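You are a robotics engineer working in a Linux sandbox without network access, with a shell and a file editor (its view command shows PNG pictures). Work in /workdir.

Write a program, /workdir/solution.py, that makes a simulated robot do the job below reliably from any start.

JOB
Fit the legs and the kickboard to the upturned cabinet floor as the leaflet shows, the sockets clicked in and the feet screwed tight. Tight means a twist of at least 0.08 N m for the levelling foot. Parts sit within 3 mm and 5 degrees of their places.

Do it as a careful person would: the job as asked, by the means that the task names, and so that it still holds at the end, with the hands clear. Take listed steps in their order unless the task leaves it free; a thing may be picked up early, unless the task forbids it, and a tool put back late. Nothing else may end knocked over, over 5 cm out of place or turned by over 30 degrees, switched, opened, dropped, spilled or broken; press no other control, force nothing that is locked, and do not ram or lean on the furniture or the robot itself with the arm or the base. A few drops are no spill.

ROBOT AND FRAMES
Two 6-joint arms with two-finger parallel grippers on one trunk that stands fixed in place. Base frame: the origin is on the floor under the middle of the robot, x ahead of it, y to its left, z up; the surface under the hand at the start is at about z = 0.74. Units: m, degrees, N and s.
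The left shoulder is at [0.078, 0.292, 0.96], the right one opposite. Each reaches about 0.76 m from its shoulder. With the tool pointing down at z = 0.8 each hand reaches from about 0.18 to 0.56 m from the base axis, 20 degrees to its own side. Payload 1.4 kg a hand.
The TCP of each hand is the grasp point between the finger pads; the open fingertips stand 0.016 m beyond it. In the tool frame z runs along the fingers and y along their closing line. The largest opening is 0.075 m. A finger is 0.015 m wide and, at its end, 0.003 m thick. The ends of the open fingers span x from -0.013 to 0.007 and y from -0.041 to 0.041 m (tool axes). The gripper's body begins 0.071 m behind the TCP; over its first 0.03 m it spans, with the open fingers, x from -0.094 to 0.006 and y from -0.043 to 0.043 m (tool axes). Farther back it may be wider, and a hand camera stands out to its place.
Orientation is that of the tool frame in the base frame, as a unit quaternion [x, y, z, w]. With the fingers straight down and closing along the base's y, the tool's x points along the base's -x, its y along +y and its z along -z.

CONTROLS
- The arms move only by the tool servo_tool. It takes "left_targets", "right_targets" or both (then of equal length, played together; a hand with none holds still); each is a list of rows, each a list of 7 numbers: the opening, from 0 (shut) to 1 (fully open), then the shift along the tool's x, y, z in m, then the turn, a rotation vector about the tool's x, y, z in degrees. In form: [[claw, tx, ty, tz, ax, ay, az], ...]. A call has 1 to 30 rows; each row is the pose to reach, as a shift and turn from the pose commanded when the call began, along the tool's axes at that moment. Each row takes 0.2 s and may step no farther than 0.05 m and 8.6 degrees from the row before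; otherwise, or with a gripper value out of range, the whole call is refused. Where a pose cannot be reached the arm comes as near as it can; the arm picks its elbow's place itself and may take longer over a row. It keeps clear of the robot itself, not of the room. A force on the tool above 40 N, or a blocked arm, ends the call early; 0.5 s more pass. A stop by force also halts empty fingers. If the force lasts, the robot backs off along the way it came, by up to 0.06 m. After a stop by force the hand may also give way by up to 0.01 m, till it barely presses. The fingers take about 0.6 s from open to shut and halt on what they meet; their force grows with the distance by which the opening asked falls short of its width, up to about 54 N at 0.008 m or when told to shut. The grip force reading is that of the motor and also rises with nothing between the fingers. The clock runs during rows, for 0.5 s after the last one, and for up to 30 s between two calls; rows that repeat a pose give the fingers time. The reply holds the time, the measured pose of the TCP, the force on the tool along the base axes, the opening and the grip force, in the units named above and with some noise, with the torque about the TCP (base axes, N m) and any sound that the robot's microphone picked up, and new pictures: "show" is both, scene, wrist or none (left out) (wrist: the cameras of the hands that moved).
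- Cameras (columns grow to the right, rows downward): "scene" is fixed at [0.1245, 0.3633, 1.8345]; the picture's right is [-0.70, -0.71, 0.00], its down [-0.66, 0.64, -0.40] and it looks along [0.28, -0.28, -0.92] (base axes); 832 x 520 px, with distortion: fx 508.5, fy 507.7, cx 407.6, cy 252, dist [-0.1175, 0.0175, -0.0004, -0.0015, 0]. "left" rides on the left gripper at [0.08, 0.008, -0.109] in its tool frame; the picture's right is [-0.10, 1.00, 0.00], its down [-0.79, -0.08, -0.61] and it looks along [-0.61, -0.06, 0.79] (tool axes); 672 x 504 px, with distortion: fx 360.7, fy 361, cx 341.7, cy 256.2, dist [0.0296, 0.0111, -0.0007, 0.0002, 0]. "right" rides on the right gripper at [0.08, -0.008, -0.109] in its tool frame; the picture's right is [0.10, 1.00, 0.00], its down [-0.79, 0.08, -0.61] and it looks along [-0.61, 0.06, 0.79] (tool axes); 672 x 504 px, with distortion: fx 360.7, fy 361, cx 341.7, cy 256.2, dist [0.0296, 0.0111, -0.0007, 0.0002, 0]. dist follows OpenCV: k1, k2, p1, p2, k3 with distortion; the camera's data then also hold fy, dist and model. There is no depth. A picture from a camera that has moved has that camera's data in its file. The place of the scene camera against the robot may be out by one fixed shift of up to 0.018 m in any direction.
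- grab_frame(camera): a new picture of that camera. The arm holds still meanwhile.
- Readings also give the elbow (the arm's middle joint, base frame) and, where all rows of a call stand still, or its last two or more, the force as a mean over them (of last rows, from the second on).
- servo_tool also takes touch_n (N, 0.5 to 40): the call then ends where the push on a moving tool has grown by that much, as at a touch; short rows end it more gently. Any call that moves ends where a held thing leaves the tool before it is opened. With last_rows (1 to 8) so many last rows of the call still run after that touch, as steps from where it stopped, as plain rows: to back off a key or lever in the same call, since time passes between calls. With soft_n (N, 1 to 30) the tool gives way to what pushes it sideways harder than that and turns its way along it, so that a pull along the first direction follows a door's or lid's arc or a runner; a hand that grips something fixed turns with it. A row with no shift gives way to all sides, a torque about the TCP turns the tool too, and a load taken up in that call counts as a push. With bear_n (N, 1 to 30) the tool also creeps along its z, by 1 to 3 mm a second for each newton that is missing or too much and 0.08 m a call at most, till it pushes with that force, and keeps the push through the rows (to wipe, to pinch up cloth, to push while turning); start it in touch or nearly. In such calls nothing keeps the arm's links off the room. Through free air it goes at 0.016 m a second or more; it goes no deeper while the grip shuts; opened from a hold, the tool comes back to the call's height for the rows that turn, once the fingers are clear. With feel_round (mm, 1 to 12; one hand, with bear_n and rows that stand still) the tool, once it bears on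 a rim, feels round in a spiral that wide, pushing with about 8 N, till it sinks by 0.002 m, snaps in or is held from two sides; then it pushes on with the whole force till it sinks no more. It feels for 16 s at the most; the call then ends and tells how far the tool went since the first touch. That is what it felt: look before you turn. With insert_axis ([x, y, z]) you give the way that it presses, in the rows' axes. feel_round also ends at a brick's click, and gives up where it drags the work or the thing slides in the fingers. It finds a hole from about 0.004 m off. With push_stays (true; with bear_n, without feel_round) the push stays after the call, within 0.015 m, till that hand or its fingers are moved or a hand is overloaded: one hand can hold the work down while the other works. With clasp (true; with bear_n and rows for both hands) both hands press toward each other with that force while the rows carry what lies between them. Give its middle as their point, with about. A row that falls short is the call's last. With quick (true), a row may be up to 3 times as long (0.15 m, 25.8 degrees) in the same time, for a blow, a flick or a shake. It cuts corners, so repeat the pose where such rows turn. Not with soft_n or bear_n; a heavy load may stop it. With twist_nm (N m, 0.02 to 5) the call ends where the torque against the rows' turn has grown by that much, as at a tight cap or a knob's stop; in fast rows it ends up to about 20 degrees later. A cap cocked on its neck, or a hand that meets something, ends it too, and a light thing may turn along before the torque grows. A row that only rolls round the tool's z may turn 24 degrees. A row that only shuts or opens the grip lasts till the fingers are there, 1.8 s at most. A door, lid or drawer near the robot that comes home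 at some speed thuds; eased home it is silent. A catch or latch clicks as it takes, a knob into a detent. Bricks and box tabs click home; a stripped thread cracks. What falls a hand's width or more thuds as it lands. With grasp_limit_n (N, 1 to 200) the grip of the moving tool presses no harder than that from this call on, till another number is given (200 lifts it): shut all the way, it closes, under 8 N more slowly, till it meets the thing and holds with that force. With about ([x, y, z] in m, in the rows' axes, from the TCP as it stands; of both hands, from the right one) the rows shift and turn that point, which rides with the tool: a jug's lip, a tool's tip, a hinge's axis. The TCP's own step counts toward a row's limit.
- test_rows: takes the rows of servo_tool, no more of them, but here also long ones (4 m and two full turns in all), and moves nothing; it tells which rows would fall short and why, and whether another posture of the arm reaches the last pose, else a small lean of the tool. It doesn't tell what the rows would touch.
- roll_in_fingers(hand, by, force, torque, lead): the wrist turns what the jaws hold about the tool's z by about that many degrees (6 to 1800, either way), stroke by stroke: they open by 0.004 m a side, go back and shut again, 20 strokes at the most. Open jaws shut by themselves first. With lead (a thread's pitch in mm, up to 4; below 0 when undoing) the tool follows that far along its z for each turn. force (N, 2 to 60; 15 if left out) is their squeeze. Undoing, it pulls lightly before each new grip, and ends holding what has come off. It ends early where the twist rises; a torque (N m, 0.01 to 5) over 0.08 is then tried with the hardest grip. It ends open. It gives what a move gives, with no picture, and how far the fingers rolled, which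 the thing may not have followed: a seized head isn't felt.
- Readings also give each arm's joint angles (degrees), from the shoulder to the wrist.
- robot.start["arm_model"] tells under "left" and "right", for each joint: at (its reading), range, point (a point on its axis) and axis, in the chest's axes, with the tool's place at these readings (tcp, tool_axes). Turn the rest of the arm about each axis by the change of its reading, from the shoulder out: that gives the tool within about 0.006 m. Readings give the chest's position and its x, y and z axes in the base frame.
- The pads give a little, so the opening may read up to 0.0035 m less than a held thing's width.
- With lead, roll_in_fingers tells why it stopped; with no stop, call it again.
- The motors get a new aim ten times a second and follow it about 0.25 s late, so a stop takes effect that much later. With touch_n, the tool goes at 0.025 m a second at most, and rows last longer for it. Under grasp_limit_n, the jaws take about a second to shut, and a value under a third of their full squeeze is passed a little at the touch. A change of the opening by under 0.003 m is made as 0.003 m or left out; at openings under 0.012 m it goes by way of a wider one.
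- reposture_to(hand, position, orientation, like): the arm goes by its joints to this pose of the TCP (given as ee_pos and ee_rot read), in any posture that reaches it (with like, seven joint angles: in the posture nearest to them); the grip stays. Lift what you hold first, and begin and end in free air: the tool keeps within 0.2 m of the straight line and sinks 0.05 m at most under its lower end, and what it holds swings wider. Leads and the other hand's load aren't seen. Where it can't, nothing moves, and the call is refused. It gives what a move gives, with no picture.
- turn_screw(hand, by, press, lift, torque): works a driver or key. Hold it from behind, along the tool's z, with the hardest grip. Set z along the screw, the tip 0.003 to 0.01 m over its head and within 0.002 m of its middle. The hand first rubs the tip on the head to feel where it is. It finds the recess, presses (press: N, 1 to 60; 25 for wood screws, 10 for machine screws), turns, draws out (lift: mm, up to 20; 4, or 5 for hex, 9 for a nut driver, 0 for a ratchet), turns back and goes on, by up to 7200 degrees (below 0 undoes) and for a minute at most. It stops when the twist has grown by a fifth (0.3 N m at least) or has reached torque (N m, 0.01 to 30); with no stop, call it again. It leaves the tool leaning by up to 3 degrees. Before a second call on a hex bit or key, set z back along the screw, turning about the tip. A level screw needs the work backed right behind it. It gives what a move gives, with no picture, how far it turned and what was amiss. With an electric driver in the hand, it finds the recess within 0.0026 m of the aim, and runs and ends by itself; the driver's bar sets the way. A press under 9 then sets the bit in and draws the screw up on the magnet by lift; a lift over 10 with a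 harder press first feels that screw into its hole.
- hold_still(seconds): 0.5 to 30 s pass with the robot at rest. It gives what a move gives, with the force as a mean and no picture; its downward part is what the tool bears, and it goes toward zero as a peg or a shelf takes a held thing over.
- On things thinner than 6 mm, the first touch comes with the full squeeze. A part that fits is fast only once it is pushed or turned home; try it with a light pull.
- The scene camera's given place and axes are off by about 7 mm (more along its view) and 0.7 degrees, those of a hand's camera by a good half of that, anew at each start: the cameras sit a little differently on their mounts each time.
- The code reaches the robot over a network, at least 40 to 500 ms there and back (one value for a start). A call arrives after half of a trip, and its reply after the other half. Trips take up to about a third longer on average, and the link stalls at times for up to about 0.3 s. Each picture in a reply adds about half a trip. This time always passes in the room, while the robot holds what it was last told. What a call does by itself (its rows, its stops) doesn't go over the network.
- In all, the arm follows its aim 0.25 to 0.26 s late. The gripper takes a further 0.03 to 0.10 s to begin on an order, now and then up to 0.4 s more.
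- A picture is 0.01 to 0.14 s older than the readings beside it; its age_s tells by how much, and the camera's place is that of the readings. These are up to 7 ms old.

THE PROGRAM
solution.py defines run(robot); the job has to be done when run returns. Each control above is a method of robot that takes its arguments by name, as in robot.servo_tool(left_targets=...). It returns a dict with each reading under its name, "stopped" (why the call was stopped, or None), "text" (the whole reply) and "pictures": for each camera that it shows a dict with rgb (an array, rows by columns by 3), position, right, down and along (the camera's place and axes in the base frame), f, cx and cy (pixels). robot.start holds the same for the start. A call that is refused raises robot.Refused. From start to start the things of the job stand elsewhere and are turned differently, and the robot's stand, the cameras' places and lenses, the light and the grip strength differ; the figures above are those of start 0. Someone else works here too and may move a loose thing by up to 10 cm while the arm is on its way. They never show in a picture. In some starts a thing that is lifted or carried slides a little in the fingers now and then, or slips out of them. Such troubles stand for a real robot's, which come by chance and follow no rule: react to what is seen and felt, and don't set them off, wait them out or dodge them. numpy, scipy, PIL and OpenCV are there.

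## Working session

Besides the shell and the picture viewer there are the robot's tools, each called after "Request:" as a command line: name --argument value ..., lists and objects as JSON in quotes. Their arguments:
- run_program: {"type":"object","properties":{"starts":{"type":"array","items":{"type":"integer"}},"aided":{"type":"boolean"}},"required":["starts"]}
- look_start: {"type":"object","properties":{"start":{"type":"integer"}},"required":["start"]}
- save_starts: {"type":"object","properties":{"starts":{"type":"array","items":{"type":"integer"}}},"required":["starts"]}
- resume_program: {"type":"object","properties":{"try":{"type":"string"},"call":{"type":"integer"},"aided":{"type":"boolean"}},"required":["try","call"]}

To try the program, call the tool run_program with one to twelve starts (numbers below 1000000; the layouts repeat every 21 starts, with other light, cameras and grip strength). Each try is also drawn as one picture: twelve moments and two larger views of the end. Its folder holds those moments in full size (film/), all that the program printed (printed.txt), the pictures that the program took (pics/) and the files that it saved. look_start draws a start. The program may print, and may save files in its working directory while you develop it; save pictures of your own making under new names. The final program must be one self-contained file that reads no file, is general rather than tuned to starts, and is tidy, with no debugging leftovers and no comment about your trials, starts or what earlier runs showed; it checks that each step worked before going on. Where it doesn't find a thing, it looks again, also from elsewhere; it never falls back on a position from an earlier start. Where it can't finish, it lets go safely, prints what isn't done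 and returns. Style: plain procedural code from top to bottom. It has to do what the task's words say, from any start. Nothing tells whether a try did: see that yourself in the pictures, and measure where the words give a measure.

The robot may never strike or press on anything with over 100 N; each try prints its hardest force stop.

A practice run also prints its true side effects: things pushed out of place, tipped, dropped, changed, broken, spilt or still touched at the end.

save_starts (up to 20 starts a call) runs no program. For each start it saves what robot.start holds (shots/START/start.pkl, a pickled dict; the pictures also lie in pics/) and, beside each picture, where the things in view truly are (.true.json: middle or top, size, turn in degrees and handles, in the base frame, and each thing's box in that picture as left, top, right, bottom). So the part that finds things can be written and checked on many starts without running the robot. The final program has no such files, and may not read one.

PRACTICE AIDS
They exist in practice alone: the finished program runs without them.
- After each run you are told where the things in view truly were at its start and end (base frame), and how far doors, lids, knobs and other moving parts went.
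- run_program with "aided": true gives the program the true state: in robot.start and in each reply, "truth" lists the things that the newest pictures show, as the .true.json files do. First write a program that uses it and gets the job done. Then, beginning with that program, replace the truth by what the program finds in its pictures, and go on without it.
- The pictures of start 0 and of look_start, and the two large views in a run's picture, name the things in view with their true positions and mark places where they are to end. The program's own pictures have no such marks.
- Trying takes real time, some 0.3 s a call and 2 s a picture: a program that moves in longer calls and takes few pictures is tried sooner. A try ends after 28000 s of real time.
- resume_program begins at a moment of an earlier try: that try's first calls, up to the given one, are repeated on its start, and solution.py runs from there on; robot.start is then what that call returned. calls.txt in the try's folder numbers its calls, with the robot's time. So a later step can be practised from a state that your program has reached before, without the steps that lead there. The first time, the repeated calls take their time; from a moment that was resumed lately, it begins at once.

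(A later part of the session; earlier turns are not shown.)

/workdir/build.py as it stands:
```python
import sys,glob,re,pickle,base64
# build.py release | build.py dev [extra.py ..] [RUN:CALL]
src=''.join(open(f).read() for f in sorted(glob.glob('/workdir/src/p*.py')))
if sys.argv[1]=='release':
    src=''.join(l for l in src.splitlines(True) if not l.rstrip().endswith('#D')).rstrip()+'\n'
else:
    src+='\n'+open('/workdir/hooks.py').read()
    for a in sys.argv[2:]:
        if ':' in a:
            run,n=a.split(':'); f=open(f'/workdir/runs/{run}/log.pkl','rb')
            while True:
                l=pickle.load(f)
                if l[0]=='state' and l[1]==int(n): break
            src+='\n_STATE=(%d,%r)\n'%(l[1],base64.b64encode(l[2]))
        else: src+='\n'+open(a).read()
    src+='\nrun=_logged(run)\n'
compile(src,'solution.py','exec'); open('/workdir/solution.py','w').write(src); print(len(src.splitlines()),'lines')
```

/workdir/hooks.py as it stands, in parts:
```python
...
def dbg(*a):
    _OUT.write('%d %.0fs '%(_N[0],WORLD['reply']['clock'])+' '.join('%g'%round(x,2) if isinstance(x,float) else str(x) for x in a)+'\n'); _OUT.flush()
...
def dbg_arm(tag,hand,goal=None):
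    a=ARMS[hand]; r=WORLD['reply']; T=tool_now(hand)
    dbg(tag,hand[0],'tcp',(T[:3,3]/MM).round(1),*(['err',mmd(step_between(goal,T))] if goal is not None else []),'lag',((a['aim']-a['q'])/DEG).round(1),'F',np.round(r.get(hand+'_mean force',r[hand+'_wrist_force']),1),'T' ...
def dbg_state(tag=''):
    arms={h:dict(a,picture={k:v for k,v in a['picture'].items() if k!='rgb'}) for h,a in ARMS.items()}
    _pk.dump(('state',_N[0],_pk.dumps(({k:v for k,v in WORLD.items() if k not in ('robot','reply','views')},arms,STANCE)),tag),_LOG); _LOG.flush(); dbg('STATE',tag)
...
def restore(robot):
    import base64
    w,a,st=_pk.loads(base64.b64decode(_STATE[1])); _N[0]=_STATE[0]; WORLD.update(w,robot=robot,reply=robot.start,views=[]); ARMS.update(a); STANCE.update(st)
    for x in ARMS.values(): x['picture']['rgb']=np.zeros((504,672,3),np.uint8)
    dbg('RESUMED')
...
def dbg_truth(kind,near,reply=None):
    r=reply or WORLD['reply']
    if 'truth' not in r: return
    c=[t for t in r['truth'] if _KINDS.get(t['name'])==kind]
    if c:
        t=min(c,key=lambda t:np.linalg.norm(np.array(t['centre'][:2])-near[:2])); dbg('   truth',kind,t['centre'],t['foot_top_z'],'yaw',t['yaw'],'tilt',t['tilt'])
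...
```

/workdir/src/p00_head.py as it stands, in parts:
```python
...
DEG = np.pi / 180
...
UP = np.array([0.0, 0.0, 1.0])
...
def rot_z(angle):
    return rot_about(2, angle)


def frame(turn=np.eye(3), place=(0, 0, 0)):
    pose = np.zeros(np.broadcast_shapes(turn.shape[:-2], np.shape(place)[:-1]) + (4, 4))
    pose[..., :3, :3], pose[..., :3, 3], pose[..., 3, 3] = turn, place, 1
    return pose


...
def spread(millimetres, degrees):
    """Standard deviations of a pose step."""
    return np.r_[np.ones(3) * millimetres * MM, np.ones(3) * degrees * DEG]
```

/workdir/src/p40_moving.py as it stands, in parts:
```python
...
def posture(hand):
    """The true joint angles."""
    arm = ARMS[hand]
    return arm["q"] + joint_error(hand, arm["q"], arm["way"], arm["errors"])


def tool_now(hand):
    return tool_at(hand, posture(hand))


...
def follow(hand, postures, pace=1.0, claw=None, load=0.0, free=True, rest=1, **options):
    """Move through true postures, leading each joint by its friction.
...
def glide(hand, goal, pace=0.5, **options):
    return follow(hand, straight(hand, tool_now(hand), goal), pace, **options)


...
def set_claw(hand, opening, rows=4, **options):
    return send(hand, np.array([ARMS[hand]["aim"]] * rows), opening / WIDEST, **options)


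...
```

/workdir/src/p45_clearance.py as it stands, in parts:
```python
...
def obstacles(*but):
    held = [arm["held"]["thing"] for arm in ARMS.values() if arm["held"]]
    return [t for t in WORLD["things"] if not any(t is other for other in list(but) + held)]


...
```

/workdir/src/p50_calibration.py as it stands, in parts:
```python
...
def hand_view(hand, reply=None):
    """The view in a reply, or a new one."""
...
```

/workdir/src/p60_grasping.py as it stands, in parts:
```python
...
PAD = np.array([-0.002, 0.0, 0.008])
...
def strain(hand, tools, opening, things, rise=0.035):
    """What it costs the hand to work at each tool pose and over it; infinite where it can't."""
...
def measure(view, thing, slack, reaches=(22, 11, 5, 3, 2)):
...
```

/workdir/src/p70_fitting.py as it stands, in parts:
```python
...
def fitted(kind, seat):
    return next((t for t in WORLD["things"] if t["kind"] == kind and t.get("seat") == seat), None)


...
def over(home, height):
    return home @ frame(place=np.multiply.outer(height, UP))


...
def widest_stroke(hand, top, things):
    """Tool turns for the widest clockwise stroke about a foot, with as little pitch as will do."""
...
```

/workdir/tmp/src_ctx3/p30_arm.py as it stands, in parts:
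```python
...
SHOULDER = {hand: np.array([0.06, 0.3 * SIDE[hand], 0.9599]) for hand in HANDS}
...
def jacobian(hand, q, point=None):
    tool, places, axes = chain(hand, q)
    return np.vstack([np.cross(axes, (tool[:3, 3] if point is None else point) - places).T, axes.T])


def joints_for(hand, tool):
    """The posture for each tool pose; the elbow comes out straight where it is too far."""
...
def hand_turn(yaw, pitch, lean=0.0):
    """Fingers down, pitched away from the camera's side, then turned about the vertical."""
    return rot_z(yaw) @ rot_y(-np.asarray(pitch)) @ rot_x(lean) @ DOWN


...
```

```bash
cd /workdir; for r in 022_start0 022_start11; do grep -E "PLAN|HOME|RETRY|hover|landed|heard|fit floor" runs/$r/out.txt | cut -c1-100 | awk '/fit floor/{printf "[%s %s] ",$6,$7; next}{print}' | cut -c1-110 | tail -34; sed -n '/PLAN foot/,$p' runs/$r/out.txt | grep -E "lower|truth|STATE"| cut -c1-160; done
```

```text
[0.95 161] 71 164s hover socket 0 4.83 [0.  1.8 0. ]
[0.95 162] 73 168s hover socket 1 4.94 [-0.4  0.2  0. ]
[0.97 151] 75 171s landed 1 err -0.5 -0.1 -2.2 0.2 -0.3 0.2 lag 0.4 1.6 1.2 -1.8 0.9 0.1 F 2 -1 5 T 0.04 0.1 0
77 173s ! servo_tool {'heard': 'snap'}
80 180s HOME ERR [2.1 0.1 1.1 0.1 0.1 0.4]
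80 180s PLAN leg 3 left [ -4.17  32.38 104.65  34.48  92.2   12.43]
[0.99 211] 91 205s hover leg 0 3.79 [0.9 4.3 0. ]
[1.00 211] 93 209s hover leg 1 3.62 [-2.1  1.2  0. ]
[0.99 203] 95 212s hover leg 2 3.1 [ 2. -2.  0.]
[1.00 209] 97 216s hover leg 3 3.05 [-1.2  1.3  0. ]
[0.97 223] 99 219s landed 0 err -0.7 0.7 -9.9 0 0.3 0.5 lag 0.6 1.2 0.3 -0.8 1.1 0.5 F 1 -0 2 T -0.03 0.09 -0.
104 228s HOME ERR [ 0.5 -0.3 -0.7 -0.2 -0.1  0.3]
104 228s PLAN leg 2 left [-37.66  29.62 108.74  32.95  88.5  -12.8 ]
[0.98 277] 115 253s hover leg 0 4.79 [1.4 2.7 0. ]
[0.98 278] 117 256s hover leg 1 4.86 [ 0.6 -0.5  0. ]
[0.98 276] 119 260s landed 0 err 0.7 -0.1 -8.3 0 -0.2 -0.2 lag 0.3 1 0.9 -1 1 -0.5 F 0 0 3 T -0.05 0.11 0.04
124 269s HOME ERR [ 1.6 -0.1 -0.5 -0.2 -0.3 -0.1]
124 269s PLAN clip 3 right [ 10.82  66.89  51.96  62.08  79.57 -89.46]
[0.92 374] 141 306s hover clip 0 3.05 [-0.2 -1.9  0. ]
[0.93 392] 143 310s hover clip 1 4.03 [-1.4  0.2  0. ]
[0.93 393] 145 313s hover clip 2 4.11 [0.3 0.4 0. ]
[0.85 347] 147 316s landed 0 err 0.7 0.5 -10.9 0.2 -0 -0.4 lag 0.3 1 0.6 -0.7 0.7 -0.5 F 1 0 2 T 0 0.13 -0.02
153 332s HOME ERR [-0.2 -0.1  0.8 -0.4  0.4  0.4]
153 332s PLAN clip 2 right [ 12.82  15.84 146.96  12.17  60.1  -77.83]
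[0.93 231] 164 356s hover clip 0 4.94 [ 1.5 -1.6  0. ]
[0.92 232] 166 360s hover clip 1 3.51 [-0.6 -1.9  0. ]
[0.92 231] 168 363s hover clip 2 3.85 [-0.7 -0.7  0. ]
[0.87 254] 170 366s landed 0 err 1.2 0.5 -9.1 0.6 -0.4 0.5 lag 0.1 -1 1.5 -1.7 1 0.2 F 4 7 2 T -0.06 0.08 0.07
176 382s HOME ERR [-0.2 -1.1  0.3 -0.7  0.4 -0.1]
176 382s PLAN foot 3 right [ -4.54  16.89 129.43  24.79  90.07   1.17]
[0.80 313] 187 407s hover foot 0 3.75 [-0.2 -3.1  0. ]
[0.75 304] 189 411s hover foot 1 3.25 [-0.4 -0.6  0. ]
[0.74 284] 191 414s landed 0 err 0.3 0.1 -8.6 -0.1 0.1 -0.7 lag 0.3 1.2 0.6 -0.8 0.7 -0.6 F 0 -0 2 T 0 0.09 0.
197 424s HOME ERR [-0.3 -1.5 14.4 -0.3  0.8 -0.9]
191 414s lower 22 0 err -0.2 -0.2 20.8 -0 0.1 -0.6 lag 0.3 1.2 0.6 -0.8 0.7 -0.6 F 0 -0 2 T 0 0.09 0.01
192 415s lower 20 0 err -0.8 0.8 20.7 0.2 0.2 -0.6 lag 0.1 -1.7 1 -1.2 -0.8 -0.6 F 6 4 1 T -0.1 0.04 -0.08
192 415s    truth foot [0.362, -0.067, 0.878] [0.845, 0.91] yaw -124 tilt 0
193 417s lower 14 0 err -0.2 -0.6 14.1 -0.1 0.1 -0.6 lag 0.1 1.2 0.9 -1.1 0.6 -0.6 F 0 -0 2 T -0.03 0.08 -0.04
193 417s    truth foot [0.363, -0.068, 0.872] [0.84, 0.904] yaw -124 tilt 0
194 419s lower 10 0 err -0.6 -0.2 12.2 -0.1 0 -0.5 lag 0 1.4 1.1 -1.5 -1.2 -0.5 F 2 1 6 T -0.1 0.07 -0.12
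194 419s    truth foot [0.362, -0.068, 0.87] [0.838, 0.902] yaw -124 tilt 0
197 424s    truth foot [0.363, -0.069, 0.87] [0.838, 0.902] yaw -124 tilt 0
197 424s STATE foot
197 424s STATE 
[0.99 160] 93 234s hover socket 3 1.79 [-1.2  0.2  0. ]
[0.99 128] 95 238s landed 0 err -0.5 -0.3 -1.6 -0.2 -0.1 0.1 lag 0.4 1.3 1.2 -2.1 1 -0 F 3 -2 5 T 0.04 0.16 -0
97 241s ! servo_tool {'heard': 'snap'}
100 248s HOME ERR [ 0.9 -0.4  1.3  0.  -0.3  0.1]
100 248s PLAN leg 2 left [-24.61  18.9  123.93  28.    92.48  14.4 ]
102 258s PLAN leg 2 left [-24.15  19.86 122.54  28.25  92.5   13.69]
[1.00 283] 114 286s hover leg 0 4.18 [1.8 1.8 0. ]
[1.00 280] 116 290s hover leg 1 3.52 [-0.1 -0.4  0. ]
[0.99 278] 118 294s landed 0 err 2.4 1 -1.5 0.1 -0.4 0.1 lag -0 1.4 1.6 -2.1 0.7 -1 F 1 -1 6 T 0 0.14 0.03
[1.00 282] 120 298s hover leg 0 4.62 [0.8 0.2 0. ]
[1.00 279] 122 302s landed 1 err 0.3 -0.7 -7.5 -0.2 -0 0.2 lag 0.2 1.1 0.9 -1.2 0.6 0.1 F 1 0 3 T 0 0.09 -0.03
127 313s HOME ERR [ 0.9 -0.6 -0.3 -0.4  0.1 -0.7]
127 313s PLAN leg 3 left [ -0.31  24.21 116.98  19.66  93.82  11.28]
[1.00 186] 138 341s hover leg 0 7.16 [2.7 2.9 0. ]
[1.00 200] 140 345s hover leg 0 1.88 [-0.5  0.3  0. ]
[1.00 204] 142 349s landed 1 err 0.7 -2.3 -2.3 -0.4 -0.3 -0 lag -0.4 -1.7 1.1 -1.6 -1.1 0.2 F 7 -11 3 T 0.17 0
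[0.99 188] 144 353s hover leg 0 6.27 [1.3 0.7 0. ]
[1.00 191] 146 357s hover leg 0 6.35 [0.8 1.  0. ]
[1.00 203] 150 368s hover leg 0 2.64 [3.6 1.  0. ]
[1.00 220] 152 372s hover leg 1 0.81 [-2.2  0.6  0. ]
[1.00 211] 154 376s hover leg 2 1.69 [-0.4  0.1  0. ]
[0.99 237] 156 380s landed 4 err 0.2 -0.7 -7.9 -0.2 -0 0.2 lag 0.4 1 0.8 -1 0.9 0.5 F 2 -2 2 T 0.02 0.09 -0.05
161 391s HOME ERR [-0.  -0.7 -1.3 -0.1 -0.   0.8]
161 391s PLAN clip 3 right [ 11.83  25.33 134.4   31.15  90.19  -4.42]
[0.96 293] 175 426s hover clip 0 2.24 [ 4.4 -1.9  0. ]
[0.97 301] 177 430s hover clip 1 3.49 [0.2 0.2 0. ]
[0.96 304] 179 434s landed 0 err -0.4 0 -11.6 -0.6 0.5 -0.2 lag 0.3 0.6 0.7 -1 0.9 0.7 F 1 -0 1 T 0.03 0.14 0.
185 453s HOME ERR [ 2.4 -0.8  1.9 -0.  -0.8  1.7]
185 453s NO PLAN clip [2]
185 453s PLAN foot 3 right [-24.42  11.2  136.02  23.86  90.31   1.33]
[0.92 388] 195 478s hover foot 0 5.38 [ 0.1 -0.5  0. ]
[0.92 384] 197 482s hover foot 0 1.87 [-0.7 -0.9  0. ]
[0.87 365] 199 486s landed 1 err -2 -1.6 -12.4 -0.3 0.4 0.2 lag 0.4 1 0.1 -0.8 0.4 -0.8 F 1 -0 2 T 0.01 0.11 -
205 497s HOME ERR [-0.6 -0.8 15.4 -0.1  0.5  0.2]
199 486s lower 22 0 err -2.2 -1.4 18 -0.3 0.4 0.3 lag 0.4 1 0.1 -0.8 0.4 -0.8 F 1 -0 2 T 0.01 0.11 -0.07
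200 488s lower 20 0 err 1.1 -0.5 19.4 0 -0.1 -0 lag 0.3 -1.7 -1.6 1.4 0.4 1.1 F 2 0 -4 T 0.07 -0.05 0.06
200 488s    truth foot [0.397, -0.119, 0.875] [0.843, 0.908] yaw 33 tilt 0
201 490s lower 14 0 err -0.2 -0.4 13.7 -0 -0.1 0.1 lag 0.4 1.3 0.6 -1 0.4 0.6 F 0 -1 2 T -0.03 0.09 0.06
201 490s    truth foot [0.397, -0.119, 0.872] [0.84, 0.904] yaw 33 tilt 0
202 492s lower 10 0 err -0.3 -0.3 12.1 -0 -0 -0.1 lag 0.2 1.3 1 -1.6 0.4 0.9 F 0 -1 6 T -0.01 0.09 0.09
202 492s    truth foot [0.397, -0.119, 0.87] [0.838, 0.902] yaw 33 tilt 0
205 497s    truth foot [0.396, -0.119, 0.87] [0.838, 0.902] yaw 32 tilt 0
205 497s STATE foot
205 497s STATE 
```

```bash
cd /workdir; cat > exp6.py <<'E'
def run(robot):
    restore(robot)
    h='right'; t=fitted('foot',3); home=t['pose'].copy(); z=.0113
    for k in range(14):
        top=over(home,z+.055)[:3,3]; turns=widest_stroke(h,top,obstacles(t,fitted('leg',3)))
        tools=frame(turns,top)@frame(place=-PAD)
        if not k: dbg('stroke',len(turns),np.arccos(-turns[0][2,2])/DEG,joints_for(h,tools[[0,-1]])/DEG)
        set_claw(h,.07,grasp_limit_n=6)
        if not k: glide(h,tools[-1])
        r=follow(h,joints_for(h,tools[::-1]),rest=2,show='wrist')
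        v=hand_view(h,r); f=measure(v,dict(t,pose=over(home,z)),spread(3,3)); dbg_truth('foot',home[:2,3])
        tr=[x for x in r['truth'] if 'foot' in x['name'] and x['foot_top_z'][0]>.8]; z=tr[0]['foot_top_z'][0]-.8267
        set_claw(h,0,6); dbg_arm('grip',h,tools[0])
        for part in np.array_split(np.arange(len(turns)),2):
            r=follow(h,joints_for(h,tools[part]),load=jacobian(h,posture(h),top)[:3].T@-UP*2,free=False,rest=2); dbg_arm('turned',h,tools[part[-1]])
    set_claw(h,.07,show='wrist'); dbg_truth('foot',home[:2,3])
E
python3 build.py dev exp6.py 022_start0:197
```

```text
1643 lines
```

Request:
resume_program --try "022_start0" --call 197 --aided true

```text
start 0: the program ran to its end; ended at 752 s after 127 calls; force stops 0; side effects: none; picture: runs/023_start0/film.png
truly, at the start (base frame, m): cabinet floor middle [0.317, 0.049, 0.748], turned -93.0 degrees; cabinet leg middle [0.508, 0.284, 0.787], turned 170.0 degrees; cabinet leg middle [0.565, 0.135, 0.787], turned 162.0 degrees; cabinet leg middle [0.429, 0.325, 0.787], turned -28.0 degrees; cabinet leg middle [0.339, 0.521, 0.787], turned -50.0 degrees; plinth clip middle [0.285, -0.186, 0.748], turned -20.0 degrees; plinth clip middle [0.561, -0.202, 0.748], turned -12.0 degrees; green kickboard middle [0.509, 0.03, 0.803], turned -90.0 degrees; leg socket middle [0.214, 0.35, 0.759], turned 32.0 degrees; levelling foot middle [0.574, -0.118, 0.772], turned 23.0 degrees; leg socket middle [0.28, 0.447, 0.759], turned 91.0 degrees; levelling foot middle [0.342, -0.32, 0.772], turned -163.0 degrees; leg socket middle [0.348, 0.312, 0.759], turned 150.0 degrees; levelling foot middle [0.206, -0.189, 0.772], turned 159.0 degrees; leg socket middle [0.45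, 0.465, 0.759], turned 35.0 degrees; levelling foot middle [0.393, -0.145, 0.772], turned -37.0 degrees
truly, at the end (base frame, m): cabinet floor middle [0.317, 0.049, 0.748], turned -93.0 degrees; cabinet leg middle [0.508, 0.284, 0.787], turned 170.0 degrees; cabinet leg middle [0.565, 0.135, 0.787], turned 162.0 degrees; cabinet leg middle [0.361, -0.068, 0.809], turned -92.0 degrees; cabinet leg middle [0.376, 0.161, 0.809], turned -93.0 degrees; plinth clip middle [0.387, 0.16, 0.792], turned -94.0 degrees; plinth clip middle [0.372, -0.07, 0.793], turned -99.0 degrees; green kickboard middle [0.509, 0.032, 0.803], turned -90.0 degrees; leg socket middle [0.214, 0.35, 0.759], turned 32.0 degrees; levelling foot middle [0.574, -0.118, 0.772], turned 23.0 degrees; leg socket middle [0.28, 0.447, 0.759], turned 91.0 degrees; levelling foot middle [0.36, -0.068, 0.859], turned -123.0 degrees; leg socket middle [0.362, -0.068, 0.765], turned 87.0 degrees; levelling foot middle [0.206, -0.189, 0.772], turned 159.0 degrees; leg socket middle [0.375, 0.161, 0.766], turned -3.0 degrees; levelling foot middle [0.393, -0.145, 0.772], turned -37.0 degrees
```

```bash
cd /workdir; cat runs/023_start0/out.txt | sed -E 's/ sd \[[^]]*\]//; s/tcp \[[^]]*\] //' | cut -c1-190; cat runs/023_start0/printed.txt | tail -5; ls runs/023_start0 runs/023_start0/pics | head -20
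```

```text
197 424s RESUMED
197 424s stroke 31 0 [[ 43.26  26.75  90.29  63.61  89.09 -84.07]
 [ 30.7   26.97  90.24  63.61  89.25  83.36]]
203 441s fit m foot 0.97 115 d [ 1.7 -1.4  3.   0.2  0.4 -0.4] at [364.9 -70.6 840.1] -123.7 0.2
203 441s    truth foot [0.363, -0.069, 0.87] [0.838, 0.902] yaw -124 tilt 0
204 444s grip r err [ 1.9  2.2  2.3  0.9 -0.7 -0.8] lag [ 0.3 -1.5  0.6 -0.7 -0.7 -0.6] F [5.  3.9 0.5] T [-0.08, 0.03, -0.03] o 53.3 6.2
206 449s turned r err [ 1.5 -2.9  1.2  0.  -1.5  0.4] lag [-0.3  1.5 -1.5  1.7 -0.3  1.1] F [-6.3 -4.4  0.2] T [0.04, -0.1, 0.11] o 53.3 6.1
208 454s turned r err [ 0.6 -1.  -0.3 -0.2 -0.6  0.4] lag [-0.3 -1.   0.9 -1.2 -1.2  1. ] F [5.  3.2 2.8] T [-0.1, 0.0, 0.06] o 53.3 5.6
212 464s fit m foot 0.96 129 d [ 2.2 -1.5  1.   0.1  0.1  1.5] at [365.4 -70.6 838.1] -121.8 0.3
212 464s    truth foot [0.363, -0.069, 0.868] [0.836, 0.9] yaw 58 tilt 0
213 467s grip r err [ 1.   0.8  1.1  0.6 -0.5 -0.2] lag [ 0.4 -1.4  0.6 -0.8 -0.3 -0.7] F [4.6 3.7 0.4] T [-0.08, 0.01, -0.08] o 53.1 9.5
215 472s turned r err [ 0.9 -1.1 -0.5  0.4 -1.2  0.6] lag [-0.3  1.3 -1.2  1.3  0.   1.2] F [-6.2 -4.6  0. ] T [0.01, -0.11, 0.08] o 53.1 9.7
217 476s turned r err [ 0.3 -1.2 -1.  -0.1 -0.7  0.5] lag [-0.3 -0.8  0.7 -1.1 -1.2  1. ] F [5.7 2.8 2.8] T [-0.16, -0.02, 0.13] o 53.1 9.8
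221 487s fit m foot 0.95 127 d [ 2.7 -0.7  0.9  0.1 -0.   2.5] at [365.8 -69.8 836.1] -120.8 0.4
221 487s    truth foot [0.363, -0.068, 0.866] [0.834, 0.898] yaw -121 tilt 0
222 490s grip r err [-0.2  1.4 -1.8  0.4 -0.4  0.2] lag [ 0.2 -1.5  0.5 -0.7 -0.3 -0.8] F [3.4 2.5 0. ] T [-0.04, -0.01, -0.07] o 53.3 6.9
224 495s turned r err [ 1.1 -0.5 -1.3  0.3 -1.1  0.6] lag [-0.4  1.  -1.2  1.5  0.2  1. ] F [-6.8 -5.   0.2] T [0.05, -0.1, 0.07] o 53.3 7
226 499s turned r err [ 1.1 -0.4 -3.5 -0.  -0.6  0.3] lag [-0.3 -1.2  0.5 -0.4 -0.9  0.7] F [5.9 3.5 1.2] T [-0.07, -0.01, 0.07] o 53.3 6.4
230 510s fit m foot 0.95 128 d [ 1.8 -1.1  1.1  0.1  0.1  3.1] at [365.  -70.3 834.3] -120.2 0.3
230 510s    truth foot [0.363, -0.068, 0.864] [0.832, 0.896] yaw 60 tilt 0
231 513s grip r err [ 0.7  0.3 -0.8  0.3 -0.3  0.2] lag [ 0.4 -1.5  0.5 -0.6 -0.6 -0.7] F [4.3 3.2 0.2] T [-0.1, -0.01, -0.04] o 53.3 4.9
233 517s turned r err [ 0.2 -0.8 -1.8  0.5 -1.3  0.7] lag [-0.4  1.5 -1.8  1.9  0.2  1.2] F [-6.6 -4.8 -0. ] T [0.09, -0.03, 0.09] o 53.3 5.3
235 522s turned r err [ 1.2  0.5 -2.9  0.1 -0.7  0.4] lag [-0.4 -1.1  0.8 -0.6 -0.9  0.8] F [5.7 2.5 2. ] T [-0.07, -0.01, 0.11] o 53.3 5
239 532s fit m foot 0.92 131 d [ 2.7 -1.   1.  -0.2 -0.3  3.3] at [365.9 -70.2 832.2] -120.0 0.8
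239 532s    truth foot [0.363, -0.068, 0.862] [0.83, 0.894] yaw -120 tilt 0
240 535s grip r err [ 0.2 -0.2 -1.   0.4 -0.3 -0. ] lag [ 0.4 -1.4  0.5 -0.7 -0.6 -0.7] F [3.8 2.5 0.2] T [-0.09, 0.0, -0.03] o 53.1 9.7
242 540s turned r err [ 0.7 -0.4 -2.   0.6 -0.9  0.7] lag [-0.2  1.1 -1.4  1.5 -0.7  1.3] F [-5.1 -3.9  0.1] T [-0.02, -0.07, 0.11] o 53.1 9.8
244 545s turned r err [ 2.1 -0.5 -3.2 -0.1 -0.8  0.3] lag [-0.2 -1.1  0.7 -0.7 -0.7  0.8] F [6.  3.1 2.1] T [-0.1, 0.05, 0.13] o 53.1 9.6
248 555s fit m foot 0.91 136 d [ 2.6 -1.   1.2 -0.4 -0.4  3.9] at [365.8 -70.2 830.3] -119.4 0.9
248 555s    truth foot [0.363, -0.068, 0.86] [0.828, 0.892] yaw 61 tilt 0
249 558s grip r err [ 0.5  1.5 -1.7  0.4 -0.4  0. ] lag [ 0.3 -1.5  0.4 -0.5 -0.6 -0.8] F [4.3 3.  0.1] T [-0.08, 0.0, -0.01] o 53.3 6.1
251 563s turned r err [ 1.2 -0.7 -3.1  0.6 -1.2  0.6] lag [-0.3  1.3 -1.7  1.9 -1.   1.1] F [-6.1 -5.4 -0.4] T [0.04, -0.12, 0.08] o 53.3 6.8
253 568s turned r err [ 1.1 -0.9 -3.9 -0.1 -0.6  1.3] lag [-0.3 -1.2  0.9 -0.8 -1.   1.9] F [6.2 2.8 1.7] T [-0.06, 0.01, 0.19] o 53.3 6.7
257 578s fit m foot 0.93 129 d [ 3.2 -1.3  1.3 -0.5 -0.7  6.5] at [366.4 -70.5 828.4] -116.8 1.2
257 578s    truth foot [0.363, -0.068, 0.858] [0.826, 0.89] yaw -116 tilt 0
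258 581s grip r err [ 1.1  1.4 -2.1  0.4 -0.3  0.3] lag [ 0.4 -1.7  0.8 -0.8 -0.6 -0.7] F [ 4.   2.7 -0.1] T [-0.07, -0.02, -0.03] o 53.2 10.4
260 586s turned r err [ 4.1  3.4 -0.9  1.4 -1.7  1.3] lag [-0.4  1.2 -0.9  2.2 -0.6  1.7] F [-5.6 -4.5  0. ] T [0.08, -0.07, 0.16] o 52.9 2.7
262 590s turned r err [ 1.7 -0.1 -5.3 -0.6 -0.9  1.5] lag [-0.6 -1.5  1.1 -0.7  0.1  1.7] F [5.4 4.4 1.1] T [-0.04, -0.01, 0.2] o 53.1 2.8
266 600s fit m foot 0.93 129 d [ 2.3 -1.2  3.1 -0.5 -0.2 -3.8] at [365.6 -70.3 828.2] -127.1 0.8
266 600s    truth foot [0.363, -0.068, 0.858] [0.826, 0.89] yaw -128 tilt 0
267 604s grip r err [-0.1  0.7 -2.4  0.3 -0.4  0.2] lag [ 0.3 -1.4  0.3 -0.6 -0.6 -0.6] F [4.6 3.  0.2] T [-0.08, -0.02, -0.03] o 53.1 6.1
269 609s turned r err [ 3.5  2.2 -0.2  1.4 -1.6  1.5] lag [-0.3  1.4 -1.3  2.  -0.5  2. ] F [-3.5 -3.7 -0.7] T [0.0, -0.08, 0.21] o 52.9 3.7
271 613s turned r err [ 0.6  1.2 -4.  -0.3 -0.9  1.9] lag [-0.8 -1.3  0.8 -0.7  0.3  1.9] F [5.4 4.3 1.6] T [-0.06, -0.01, 0.21] o 52.9 3.7
275 624s fit m foot 0.93 121 d [ 2.1 -1.   2.9 -0.4 -0.  -3.9] at [365.3 -70.1 828. ] -127.2 0.6
275 624s    truth foot [0.363, -0.068, 0.858] [0.826, 0.89] yaw -128 tilt 0
276 627s grip r err [ 1.2  1.9 -2.   0.4 -0.5  0.4] lag [ 0.3 -1.6  0.5 -0.7 -0.6 -0.7] F [4.9 3.5 0.1] T [-0.03, -0.03, -0.03] o 53.2 6.1
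278 632s turned r err [ 5.   3.6 -0.5  1.7 -1.7  1.3] lag [-0.3  1.2 -0.7  2.  -0.3  1.8] F [-3.9 -3.3 -1. ] T [0.04, -0.02, 0.15] o 49.8 6.4
279 632s ! servo_tool {'stopped': 'stopped in row 5 (right hand): the held thing left the tool; the commanded pose is now the measured one', 'stopped in row 5 (right hand)': 'the held thing 
279 634s turned r err [13.2 -0.5 -1.  -1.6 -3.5 67.2] lag [0. 0. 0. 0. 0. 0.] F [ 1.4 -0.1 -0.2] T [-0.05, 0.13, -0.01] o 45.6 4
284 647s fit m foot 0.92 142 d [ 1.9 -0.9  3.  -0.3 -0.3 -0.6] at [365.2 -70.1 828.2] -123.9 0.8
284 647s    truth foot [0.362, -0.068, 0.858] [0.826, 0.89] yaw -124 tilt 0
285 650s grip r err [ 0.5 -0.9 -2.5  0.4  0.   0.8] lag [ 0.6 -1.4  0.4 -0.9 -0.3  0.1] F [4.8 3.4 0.2] T [-0.07, -0.01, -0.02] o 53.3 7
287 655s turned r err [-0.2 -0.6  1.   0.  -1.1  1.5] lag [-0.4  1.4 -1.5  1.   0.3  2.5] F [-6.5 -4.7 -2.1] T [0.02, -0.02, 0.2] o 52.9 3.3
289 660s turned r err [-1.8  3.4 -2.5  0.3  0.1  1.6] lag [-0.5 -1.5  1.  -1.2 -0.   2.6] F [5.3 4.4 1.4] T [-0.05, 0.03, 0.19] o 52.9 3.6
293 670s fit m foot 0.93 142 d [ 1.8 -1.2  3.1 -0.4 -0.2 -3.7] at [365.1 -70.4 828.2] -127.0 0.8
293 670s    truth foot [0.362, -0.068, 0.858] [0.826, 0.89] yaw -128 tilt 0
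294 673s grip r err [-0.4  1.4  0.5  0.3 -0.5  0.2] lag [ 0.4 -1.1  0.1 -0.7 -0.5 -0. ] F [3.8 2.6 0. ] T [-0.08, 0.0, -0.04] o 53.1 5.8
295 673s ! servo_tool {'stopped': 'stopped in row 9 (right hand): the held thing left the tool; the commanded pose is now the measured one', 'stopped in row 9 (right hand)': 'the held thing 
295 676s turned r err [ 0.7  7.7  1.3  2.3 -1.3 43. ] lag [0. 0. 0. 0. 0. 0.] F [-0.3  0.   0.2] T [0.01, -0.01, 0.03] o 51.1 4.6
296 676s ! servo_tool {'stopped': 'stopped in row 5 (right hand): the held thing left the tool; the commanded pose is now the measured one', 'stopped in row 5 (right hand)': 'the held thing 
296 678s turned r err [  5.4   6.8   3.6  -0.1  -5.2 103.1] lag [0. 0. 0. 0. 0. 0.] F [1.4 1.  0.4] T [-0.03, 0.06, 0.0] o 44.4 15.9
301 692s fit m foot 0.93 147 d [ 1.6 -1.5  2.8 -0.2 -0.1 -1.6] at [364.8 -70.6 828. ] -124.8 0.6
301 692s    truth foot [0.362, -0.069, 0.858] [0.826, 0.89] yaw -125 tilt 0
302 695s grip r err [-1.7  1.3 -0.9  0.5  0.5  0.3] lag [ 0.6 -1.3  0.2 -1.2 -0.3  0.2] F [ 3.9  2.4 -0.1] T [-0.12, 0.0, -0.01] o 53.2 6.2
304 701s turned r err [ 3.   5.9  1.2  1.3 -1.3  0.9] lag [-0.3  1.  -0.5  1.2 -0.1  1.9] F [-5.2 -3.9 -1.5] T [0.09, -0.07, 0.11] o 51.5 6.1
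305 701s ! servo_tool {'stopped': 'stopped in row 5 (right hand): the held thing left the tool; the commanded pose is now the measured one', 'stopped in row 5 (right hand)': 'the held thing 
305 703s turned r err [11.8  2.8  0.2 -0.9 -3.  62.3] lag [0. 0. 0. 0. 0. 0.] F [ 0.9 -0.1  0.7] T [0.0, 0.12, 0.01] o 45.2 19.1
310 716s fit m foot 0.93 128 d [ 0.9 -1.3  3.  -0.7 -0.6 -2.1] at [364.1 -70.4 828.2] -125.4 1.3
310 716s    truth foot [0.362, -0.068, 0.858] [0.826, 0.89] yaw -126 tilt 0
311 719s grip r err [ 0.4  4.2  0.3  0.8 -0.  -0.1] lag [ 0.5 -1.5  0.7 -1.  -0.3 -0.3] F [4.1 2.9 0.1] T [-0.05, 0.0, -0.08] o 53.1 8.3
313 724s turned r err [ 2.7  2.5  1.4  0.8 -1.6  1. ] lag [-0.3  1.3 -0.9  1.7  0.1  1.8] F [-5.4 -4.2 -0.3] T [0.06, -0.1, 0.15] o 53.1 2.2
315 728s turned r err [-0.1  0.8 -3.7 -0.1 -0.   1.1] lag [-0.2 -1.5  0.9 -0.9 -0.4  2.1] F [5.3 3.7 0.8] T [-0.06, -0.04, 0.12] o 53.1 2.2
319 739s fit m foot 0.90 133 d [ 1.4 -1.7  3.1 -0.8 -0.4 -3.6] at [364.7 -70.9 828.2] -126.9 1.2
319 739s    truth foot [0.362, -0.068, 0.858] [0.826, 0.89] yaw -128 tilt 0
320 742s grip r err [ 0.5  0.8 -1.1  0.1 -0.3 -0. ] lag [ 0.5 -1.5  0.5 -0.7 -0.4 -0.4] F [5.7 4.4 0.5] T [-0.07, 0.03, -0.06] o 53.1 5.8
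322 744s ! servo_tool {'stopped': 'stopped in row 9 (right hand): the held thing left the tool; the commanded pose is now the measured one', 'stopped in row 9 (right hand)': 'the held thing 
322 747s turned r err [ 5.9  6.1 -0.2  2.2 -2.1  1.1] lag [0. 0. 0. 0. 0. 0.] F [-3.7 -3.8 -0.9] T [-0.01, 0.08, 0.03] o 48.6 4.1
323 747s ! servo_tool {'stopped': 'stopped in row 9 (right hand): the held thing left the tool; the commanded pose is now the measured one', 'stopped in row 9 (right hand)': 'the held thing 
323 750s turned r err [20.7 -3.2 -4.  -2.5 -4.7 42.4] lag [0. 0. 0. 0. 0. 0.] F [ 0.9 -0.1  0.6] T [0.06, 0.09, 0.0] o 18.6 0.4
324 752s    truth foot [0.36, -0.068, 0.859] [0.826, 0.891] yaw -123 tilt 1
324 752s STATE 
cpu 5 s
runs/023_start0:
calls.txt
film
film.png
fits
log.pkl
out.txt
pics
printed.txt
solution.py

runs/023_start0/pics:
238_right.json
238_right.png
245_right.json
245_right.png
255_right.json
255_right.png
265_right.json
265_right.png
```

```bash
cd /workdir
cat > exp6.py <<'E'
def run(robot):
    restore(robot)
    h='right'; t=fitted('foot',3); home=t['pose'].copy(); z=.0113; n=0
    for k in range(12):
        top=over(home,z+.055)[:3,3]
        b=np.arctan2(*(top-SHOULDER[h])[1::-1]); turns=hand_turn(b+np.arange(66,-67,-6)*DEG,20*DEG)
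        tools=frame(turns,top)@frame(place=-PAD)
        if not k: dbg('stroke',joints_for(h,tools[[0,-1]])/DEG,strain(h,tools,.075,obstacles(t,fitted('leg',3)),.012))
        set_claw(h,.075,grasp_limit_n=15)
        if not k: glide(h,tools[len(tools)//2])
        r=follow(h,joints_for(h,tools[::-1] if k else tools[len(tools)//2::-1]),rest=2,show='wrist')
        dbg_truth('foot',home[:2,3]); dbg_truth('clip',home[:2,3])
        tr=[x for x in r['truth'] if 'foot' in x['name'] and x['foot_top_z'][0]>.8]; z=tr[0]['foot_top_z'][0]-.8267
        set_claw(h,0,6)
        r=follow(h,joints_for(h,tools),free=False,rest=2,twist_nm=.15); dbg_arm('turned',h,tools[-1])
        if r['stopped']:
            n+=1
            if z<.0015: break
    dbg_state('tight')
    r=set_claw(h,0,4,show='wrist'); dbg_truth('foot',home[:2,3]); dbg_truth('leg',home[:2,3])
    set_claw(h,0,6,grasp_limit_n=200)
    T=tool_now(h)
    for a in (1,2,3,4,6,8,10,12,15,18,22):
        G=frame(rot_z(-a*DEG),top)@frame(place=-top)@T
        r=follow(h,joints_for(h,G),free=False,rest=3,show='wrist'); dbg_arm('twist %d'%a,h,G); dbg_truth('foot',home[:2,3])
    set_claw(h,.075,show='wrist'); dbg_truth('foot',home[:2,3])
E
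python3 build.py dev exp6.py 022_start0:197
```

```text
1653 lines
```

Request:
resume_program --try "022_start0" --call 197 --aided true

```text
start 0: the program ran to its end; ended at 605 s after 68 calls; force stops 0; side effects: none; picture: runs/024_start0/film.png
truly, at the start (base frame, m): cabinet floor middle [0.317, 0.049, 0.748], turned -93.0 degrees; cabinet leg middle [0.508, 0.284, 0.787], turned 170.0 degrees; cabinet leg middle [0.565, 0.135, 0.787], turned 162.0 degrees; cabinet leg middle [0.429, 0.325, 0.787], turned -28.0 degrees; cabinet leg middle [0.339, 0.521, 0.787], turned -50.0 degrees; plinth clip middle [0.285, -0.186, 0.748], turned -20.0 degrees; plinth clip middle [0.561, -0.202, 0.748], turned -12.0 degrees; green kickboard middle [0.509, 0.03, 0.803], turned -90.0 degrees; leg socket middle [0.214, 0.35, 0.759], turned 32.0 degrees; levelling foot middle [0.574, -0.118, 0.772], turned 23.0 degrees; leg socket middle [0.28, 0.447, 0.759], turned 91.0 degrees; levelling foot middle [0.342, -0.32, 0.772], turned -163.0 degrees; leg socket middle [0.348, 0.312, 0.759], turned 150.0 degrees; levelling foot middle [0.206, -0.189, 0.772], turned 159.0 degrees; leg socket middle [0.45, 0.465, 0.759], turned 35.0 degrees; levelling foot middle [0.393, -0.145, 0.772], turned -37.0 degrees
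truly, at the end (base frame, m): cabinet floor middle [0.333, 0.057, 0.748], turned -104.0 degrees; cabinet leg middle [0.508, 0.284, 0.787], turned 170.0 degrees; cabinet leg middle [0.565, 0.135, 0.787], turned 162.0 degrees; cabinet leg middle [0.355, -0.067, 0.809], turned -107.0 degrees; cabinet leg middle [0.412, 0.156, 0.809], turned -104.0 degrees; plinth clip middle [0.422, 0.152, 0.792], turned -105.0 degrees; plinth clip middle [0.365, -0.07, 0.792], turned -105.0 degrees; green kickboard middle [0.509, 0.032, 0.803], turned -90.0 degrees; levelling foot middle [0.574, -0.118, 0.772], turned 23.0 degrees; levelling foot middle [0.355, -0.067, 0.858], turned -138.0 degrees; leg socket middle [0.355, -0.067, 0.765], turned 76.0 degrees; levelling foot middle [0.206, -0.189, 0.772], turned 159.0 degrees; leg socket middle [0.412, 0.156, 0.766], turned -14.0 degrees; levelling foot middle [0.393, -0.145, 0.772], turned -37.0 degrees; leaflet middle [0.763, -0.21, 0.873], turned -91.0 degrees
```

```bash
cd /workdir; cat runs/024_start0/out.txt | sed -E "s/ sd \[[^]]*\]//; s/tcp \[[^]]*\] //; s/; the commanded.*//" | cut -c1-190
```

```text
197 424s RESUMED
197 424s stroke [[ 34.14  22.54  95.78  55.05  70.56 -67.88]
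 [ 39.78  22.39  95.88  54.85 107.68  67.32]] [0.07 0.07 0.07 0.07 0.07 0.07 0.07 0.07 0.07 0.07 0.07 0.07 0.07 0.07 0.07 0.07 0.07 0.07 0.07 0.07 0.07 0.07 0.07]
201 431s    truth foot [0.363, -0.069, 0.87] [0.838, 0.902] yaw -124 tilt 0
201 431s    truth clip [0.373, -0.069, 0.792] [0.784, 0.8] yaw -93 tilt 0
204 441s turned r err [ 4.5 -1.  -1.1 -0.1 -0.6 -0.1] lag [ 0.6  1.  -1.3  2.   0.5  0.7] F [-3.5 -5.6  0.1] T [0.1, -0.06, 0.1] o 53.1 14.3
207 449s    truth foot [0.363, -0.068, 0.869] [0.837, 0.901] yaw 104 tilt 0
207 449s    truth clip [0.373, -0.069, 0.792] [0.784, 0.8] yaw -93 tilt 0
210 459s turned r err [ 3.7  0.4 -0.9  0.2 -0.3 -0.1] lag [ 0.5  1.  -1.   1.8  0.9  0.6] F [-3.8 -5.2  0. ] T [0.13, -0.05, 0.08] o 53.2 11.3
213 467s    truth foot [0.363, -0.068, 0.867] [0.835, 0.899] yaw -28 tilt 0
213 467s    truth clip [0.373, -0.069, 0.792] [0.784, 0.8] yaw -93 tilt 0
216 477s turned r err [ 3.3  0.5 -0.4  0.2 -0.2  0.2] lag [ 0.5  1.  -1.2  1.7  0.8  0.8] F [-4.2 -5.5  0. ] T [0.08, -0.08, 0.1] o 53.1 10.8
219 485s    truth foot [0.363, -0.068, 0.866] [0.834, 0.898] yaw -160 tilt 0
219 485s    truth clip [0.373, -0.069, 0.792] [0.784, 0.8] yaw -93 tilt 0
222 495s turned r err [ 3.1 -0.2  0.8 -0.1 -0.1  0.1] lag [ 0.4  0.9 -1.1  1.3  0.7  0.6] F [-4.3 -5.6 -1.3] T [0.13, -0.03, 0.09] o 52.9 10.4
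225 503s    truth foot [0.363, -0.068, 0.864] [0.832, 0.896] yaw 69 tilt 0
225 503s    truth clip [0.373, -0.069, 0.792] [0.784, 0.8] yaw -93 tilt 0
228 514s turned r err [ 3.3 -0.1  0.8  0.  -0.4  0.1] lag [ 0.4  1.1 -1.5  1.7  0.6  0.6] F [-4.3 -5.6 -0.3] T [0.12, -0.03, 0.07] o 52.6 9.7
231 521s    truth foot [0.363, -0.069, 0.863] [0.831, 0.895] yaw -63 tilt 0
231 521s    truth clip [0.373, -0.069, 0.792] [0.784, 0.8] yaw -93 tilt 0
234 532s turned r err [ 3.4 -0.9  1.8 -0.3 -0.2  0.1] lag [ 0.5  1.  -1.1  1.   0.5  0.8] F [-3.7 -5.5 -0.1] T [0.11, -0.05, 0.1] o 52.6 10.7
237 540s    truth foot [0.363, -0.068, 0.861] [0.829, 0.893] yaw 165 tilt 0
237 540s    truth clip [0.373, -0.069, 0.792] [0.784, 0.8] yaw -93 tilt 0
240 550s turned r err [ 3.  -1.6  0.9 -0.5 -0.4  0.3] lag [ 0.4  1.  -1.5  1.3  0.3  0.9] F [-4.4 -5.8 -0.1] T [0.09, -0.03, 0.1] o 52.9 12.6
243 558s    truth foot [0.363, -0.068, 0.86] [0.828, 0.892] yaw 33 tilt 0
243 558s    truth clip [0.373, -0.069, 0.792] [0.784, 0.8] yaw -94 tilt 0
246 569s turned r err [ 1.7 -1.9  2.5 -0.5 -0.2  0.2] lag [ 0.3  1.2 -1.   0.8  0.4  0.8] F [-4.1 -5.5  0.2] T [0.07, 0.02, 0.08] o 53.1 11.8
249 577s    truth foot [0.363, -0.068, 0.858] [0.826, 0.89] yaw -98 tilt 0
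249 577s    truth clip [0.373, -0.069, 0.792] [0.784, 0.8] yaw -94 tilt 0
251 580s ! servo_tool {'stopped': 'stopped in row 11 (right hand): the torque grew by the amount asked
251 585s turned r err [ 3.5 -4.3  2.7 -0.9 -0.  82.7] lag [0. 0. 0. 0. 0. 0.] F [-0.4 -0.4  0. ] T [0.04, 0.03, 0.03] o 53.1 10.8
251 585s STATE tight
252 586s    truth foot [0.362, -0.068, 0.858] [0.826, 0.891] yaw -129 tilt 1
252 586s    truth leg [0.362, -0.068, 0.809] [0.761, 0.857] yaw -97 tilt 1
254 589s twist 1 r err [ 0.4 -0.5 -0.1 -0.1 -0.   0.9] lag [ 0.1  0.  -0.9  0.5  1.   1.4] F [-1.9 -1.2 -0.8] T [0.07, 0.0, 0.16] o 52.9 53.9
254 589s    truth foot [0.362, -0.068, 0.858] [0.826, 0.891] yaw -128 tilt 1
255 591s twist 2 r err [-0.4  0.5  0.  -0.1 -0.   1.8] lag [ 0.1  0.1 -1.   0.3  1.3  2.1] F [-1.7 -1.8 -0.5] T [0.03, 0.04, 0.2] o 52.9 54
255 591s    truth foot [0.362, -0.068, 0.859] [0.826, 0.891] yaw -128 tilt 1
256 592s twist 3 r err [-0.5  0.4  0.  -0.1  0.   2.4] lag [-0.   0.1 -0.6  0.2  1.5  2.6] F [-1.4 -1.9 -0.3] T [0.08, 0.05, 0.27] o 52.9 53.9
256 592s    truth foot [0.362, -0.068, 0.859] [0.826, 0.891] yaw -129 tilt 1
257 594s twist 4 r err [-0.1  0.4  0.5 -0.1 -0.   2.9] lag [-0.  -1.7 -0.5  0.2  1.7  3.2] F [ 2.6  0.8 -1.8] T [0.04, 0.07, 0.38] o 52.9 54.2
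257 594s    truth foot [0.362, -0.068, 0.859] [0.826, 0.891] yaw -129 tilt 1
258 595s twist 6 r err [-0.1  0.5  0.7 -0.  -0.   3.8] lag [ 0.3 -1.7 -0.5  0.1  2.1  4. ] F [ 4.5  1.6 -1.1] T [0.04, 0.1, 0.52] o 52.9 53.8
258 595s    truth foot [0.362, -0.068, 0.859] [0.826, 0.891] yaw -130 tilt 1
259 596s twist 8 r err [-0.1  0.4  0.7 -0.1  0.   5.1] lag [ 0.3 -1.7 -0.4 -0.   2.5  5.3] F [ 4.3  1.  -1. ] T [0.05, 0.11, 0.73] o 52.9 53.6
259 596s    truth foot [0.362, -0.068, 0.859] [0.826, 0.891] yaw -131 tilt 1
260 598s twist 10 r err [-0.8  0.7  0.9 -0.3 -0.   6.2] lag [ 0.1 -1.7 -0.3 -0.2  2.6  6.3] F [ 4.3  0.7 -0.8] T [0.11, 0.13, 0.95] o 52.9 53.7
260 598s    truth foot [0.361, -0.068, 0.859] [0.827, 0.891] yaw -132 tilt 1
261 599s twist 12 r err [-2.2  1.1  0.4 -0.5  0.2  7.2] lag [-0.1 -1.1 -0.3 -0.4  2.8  7.1] F [ 2.8 -0.6 -0.3] T [0.15, 0.13, 1.11] o 52.9 53.8
261 599s    truth foot [0.359, -0.068, 0.859] [0.827, 0.891] yaw -133 tilt 1
262 601s twist 15 r err [-5.   1.7  0.6 -0.3  0.9  6.9] lag [-0.2 -1.7 -0.3 -0.8  3.3  6.5] F [ 2.9  0.8 -1.1] T [0.13, 0.0, 1.03] o 52.9 53.7
262 601s    truth foot [0.356, -0.067, 0.859] [0.827, 0.891] yaw -136 tilt 0
263 602s twist 18 r err [-4.9  1.3  0.6 -0.1  1.1  4.1] lag [-0.7 -1.  -0.3 -0.7  2.7  3.9] F [ 0.6  1.3 -0.6] T [0.07, 0.02, 0.61] o 52.9 53.7
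263 602s    truth foot [0.356, -0.067, 0.859] [0.827, 0.891] yaw -142 tilt 0
264 603s twist 22 r err [-4.9  1.2  0.7  0.   1.1  6.8] lag [-0.4 -0.9 -0.4 -0.5  3.7  6.5] F [ 0.8  0.3 -0.5] T [0.08, 0.0, 0.99] o 52.9 54
264 603s    truth foot [0.356, -0.067, 0.859] [0.827, 0.891] yaw -143 tilt 0
265 605s    truth foot [0.355, -0.067, 0.858] [0.826, 0.89] yaw -138 tilt 0
265 605s STATE 
cpu 1 s
```

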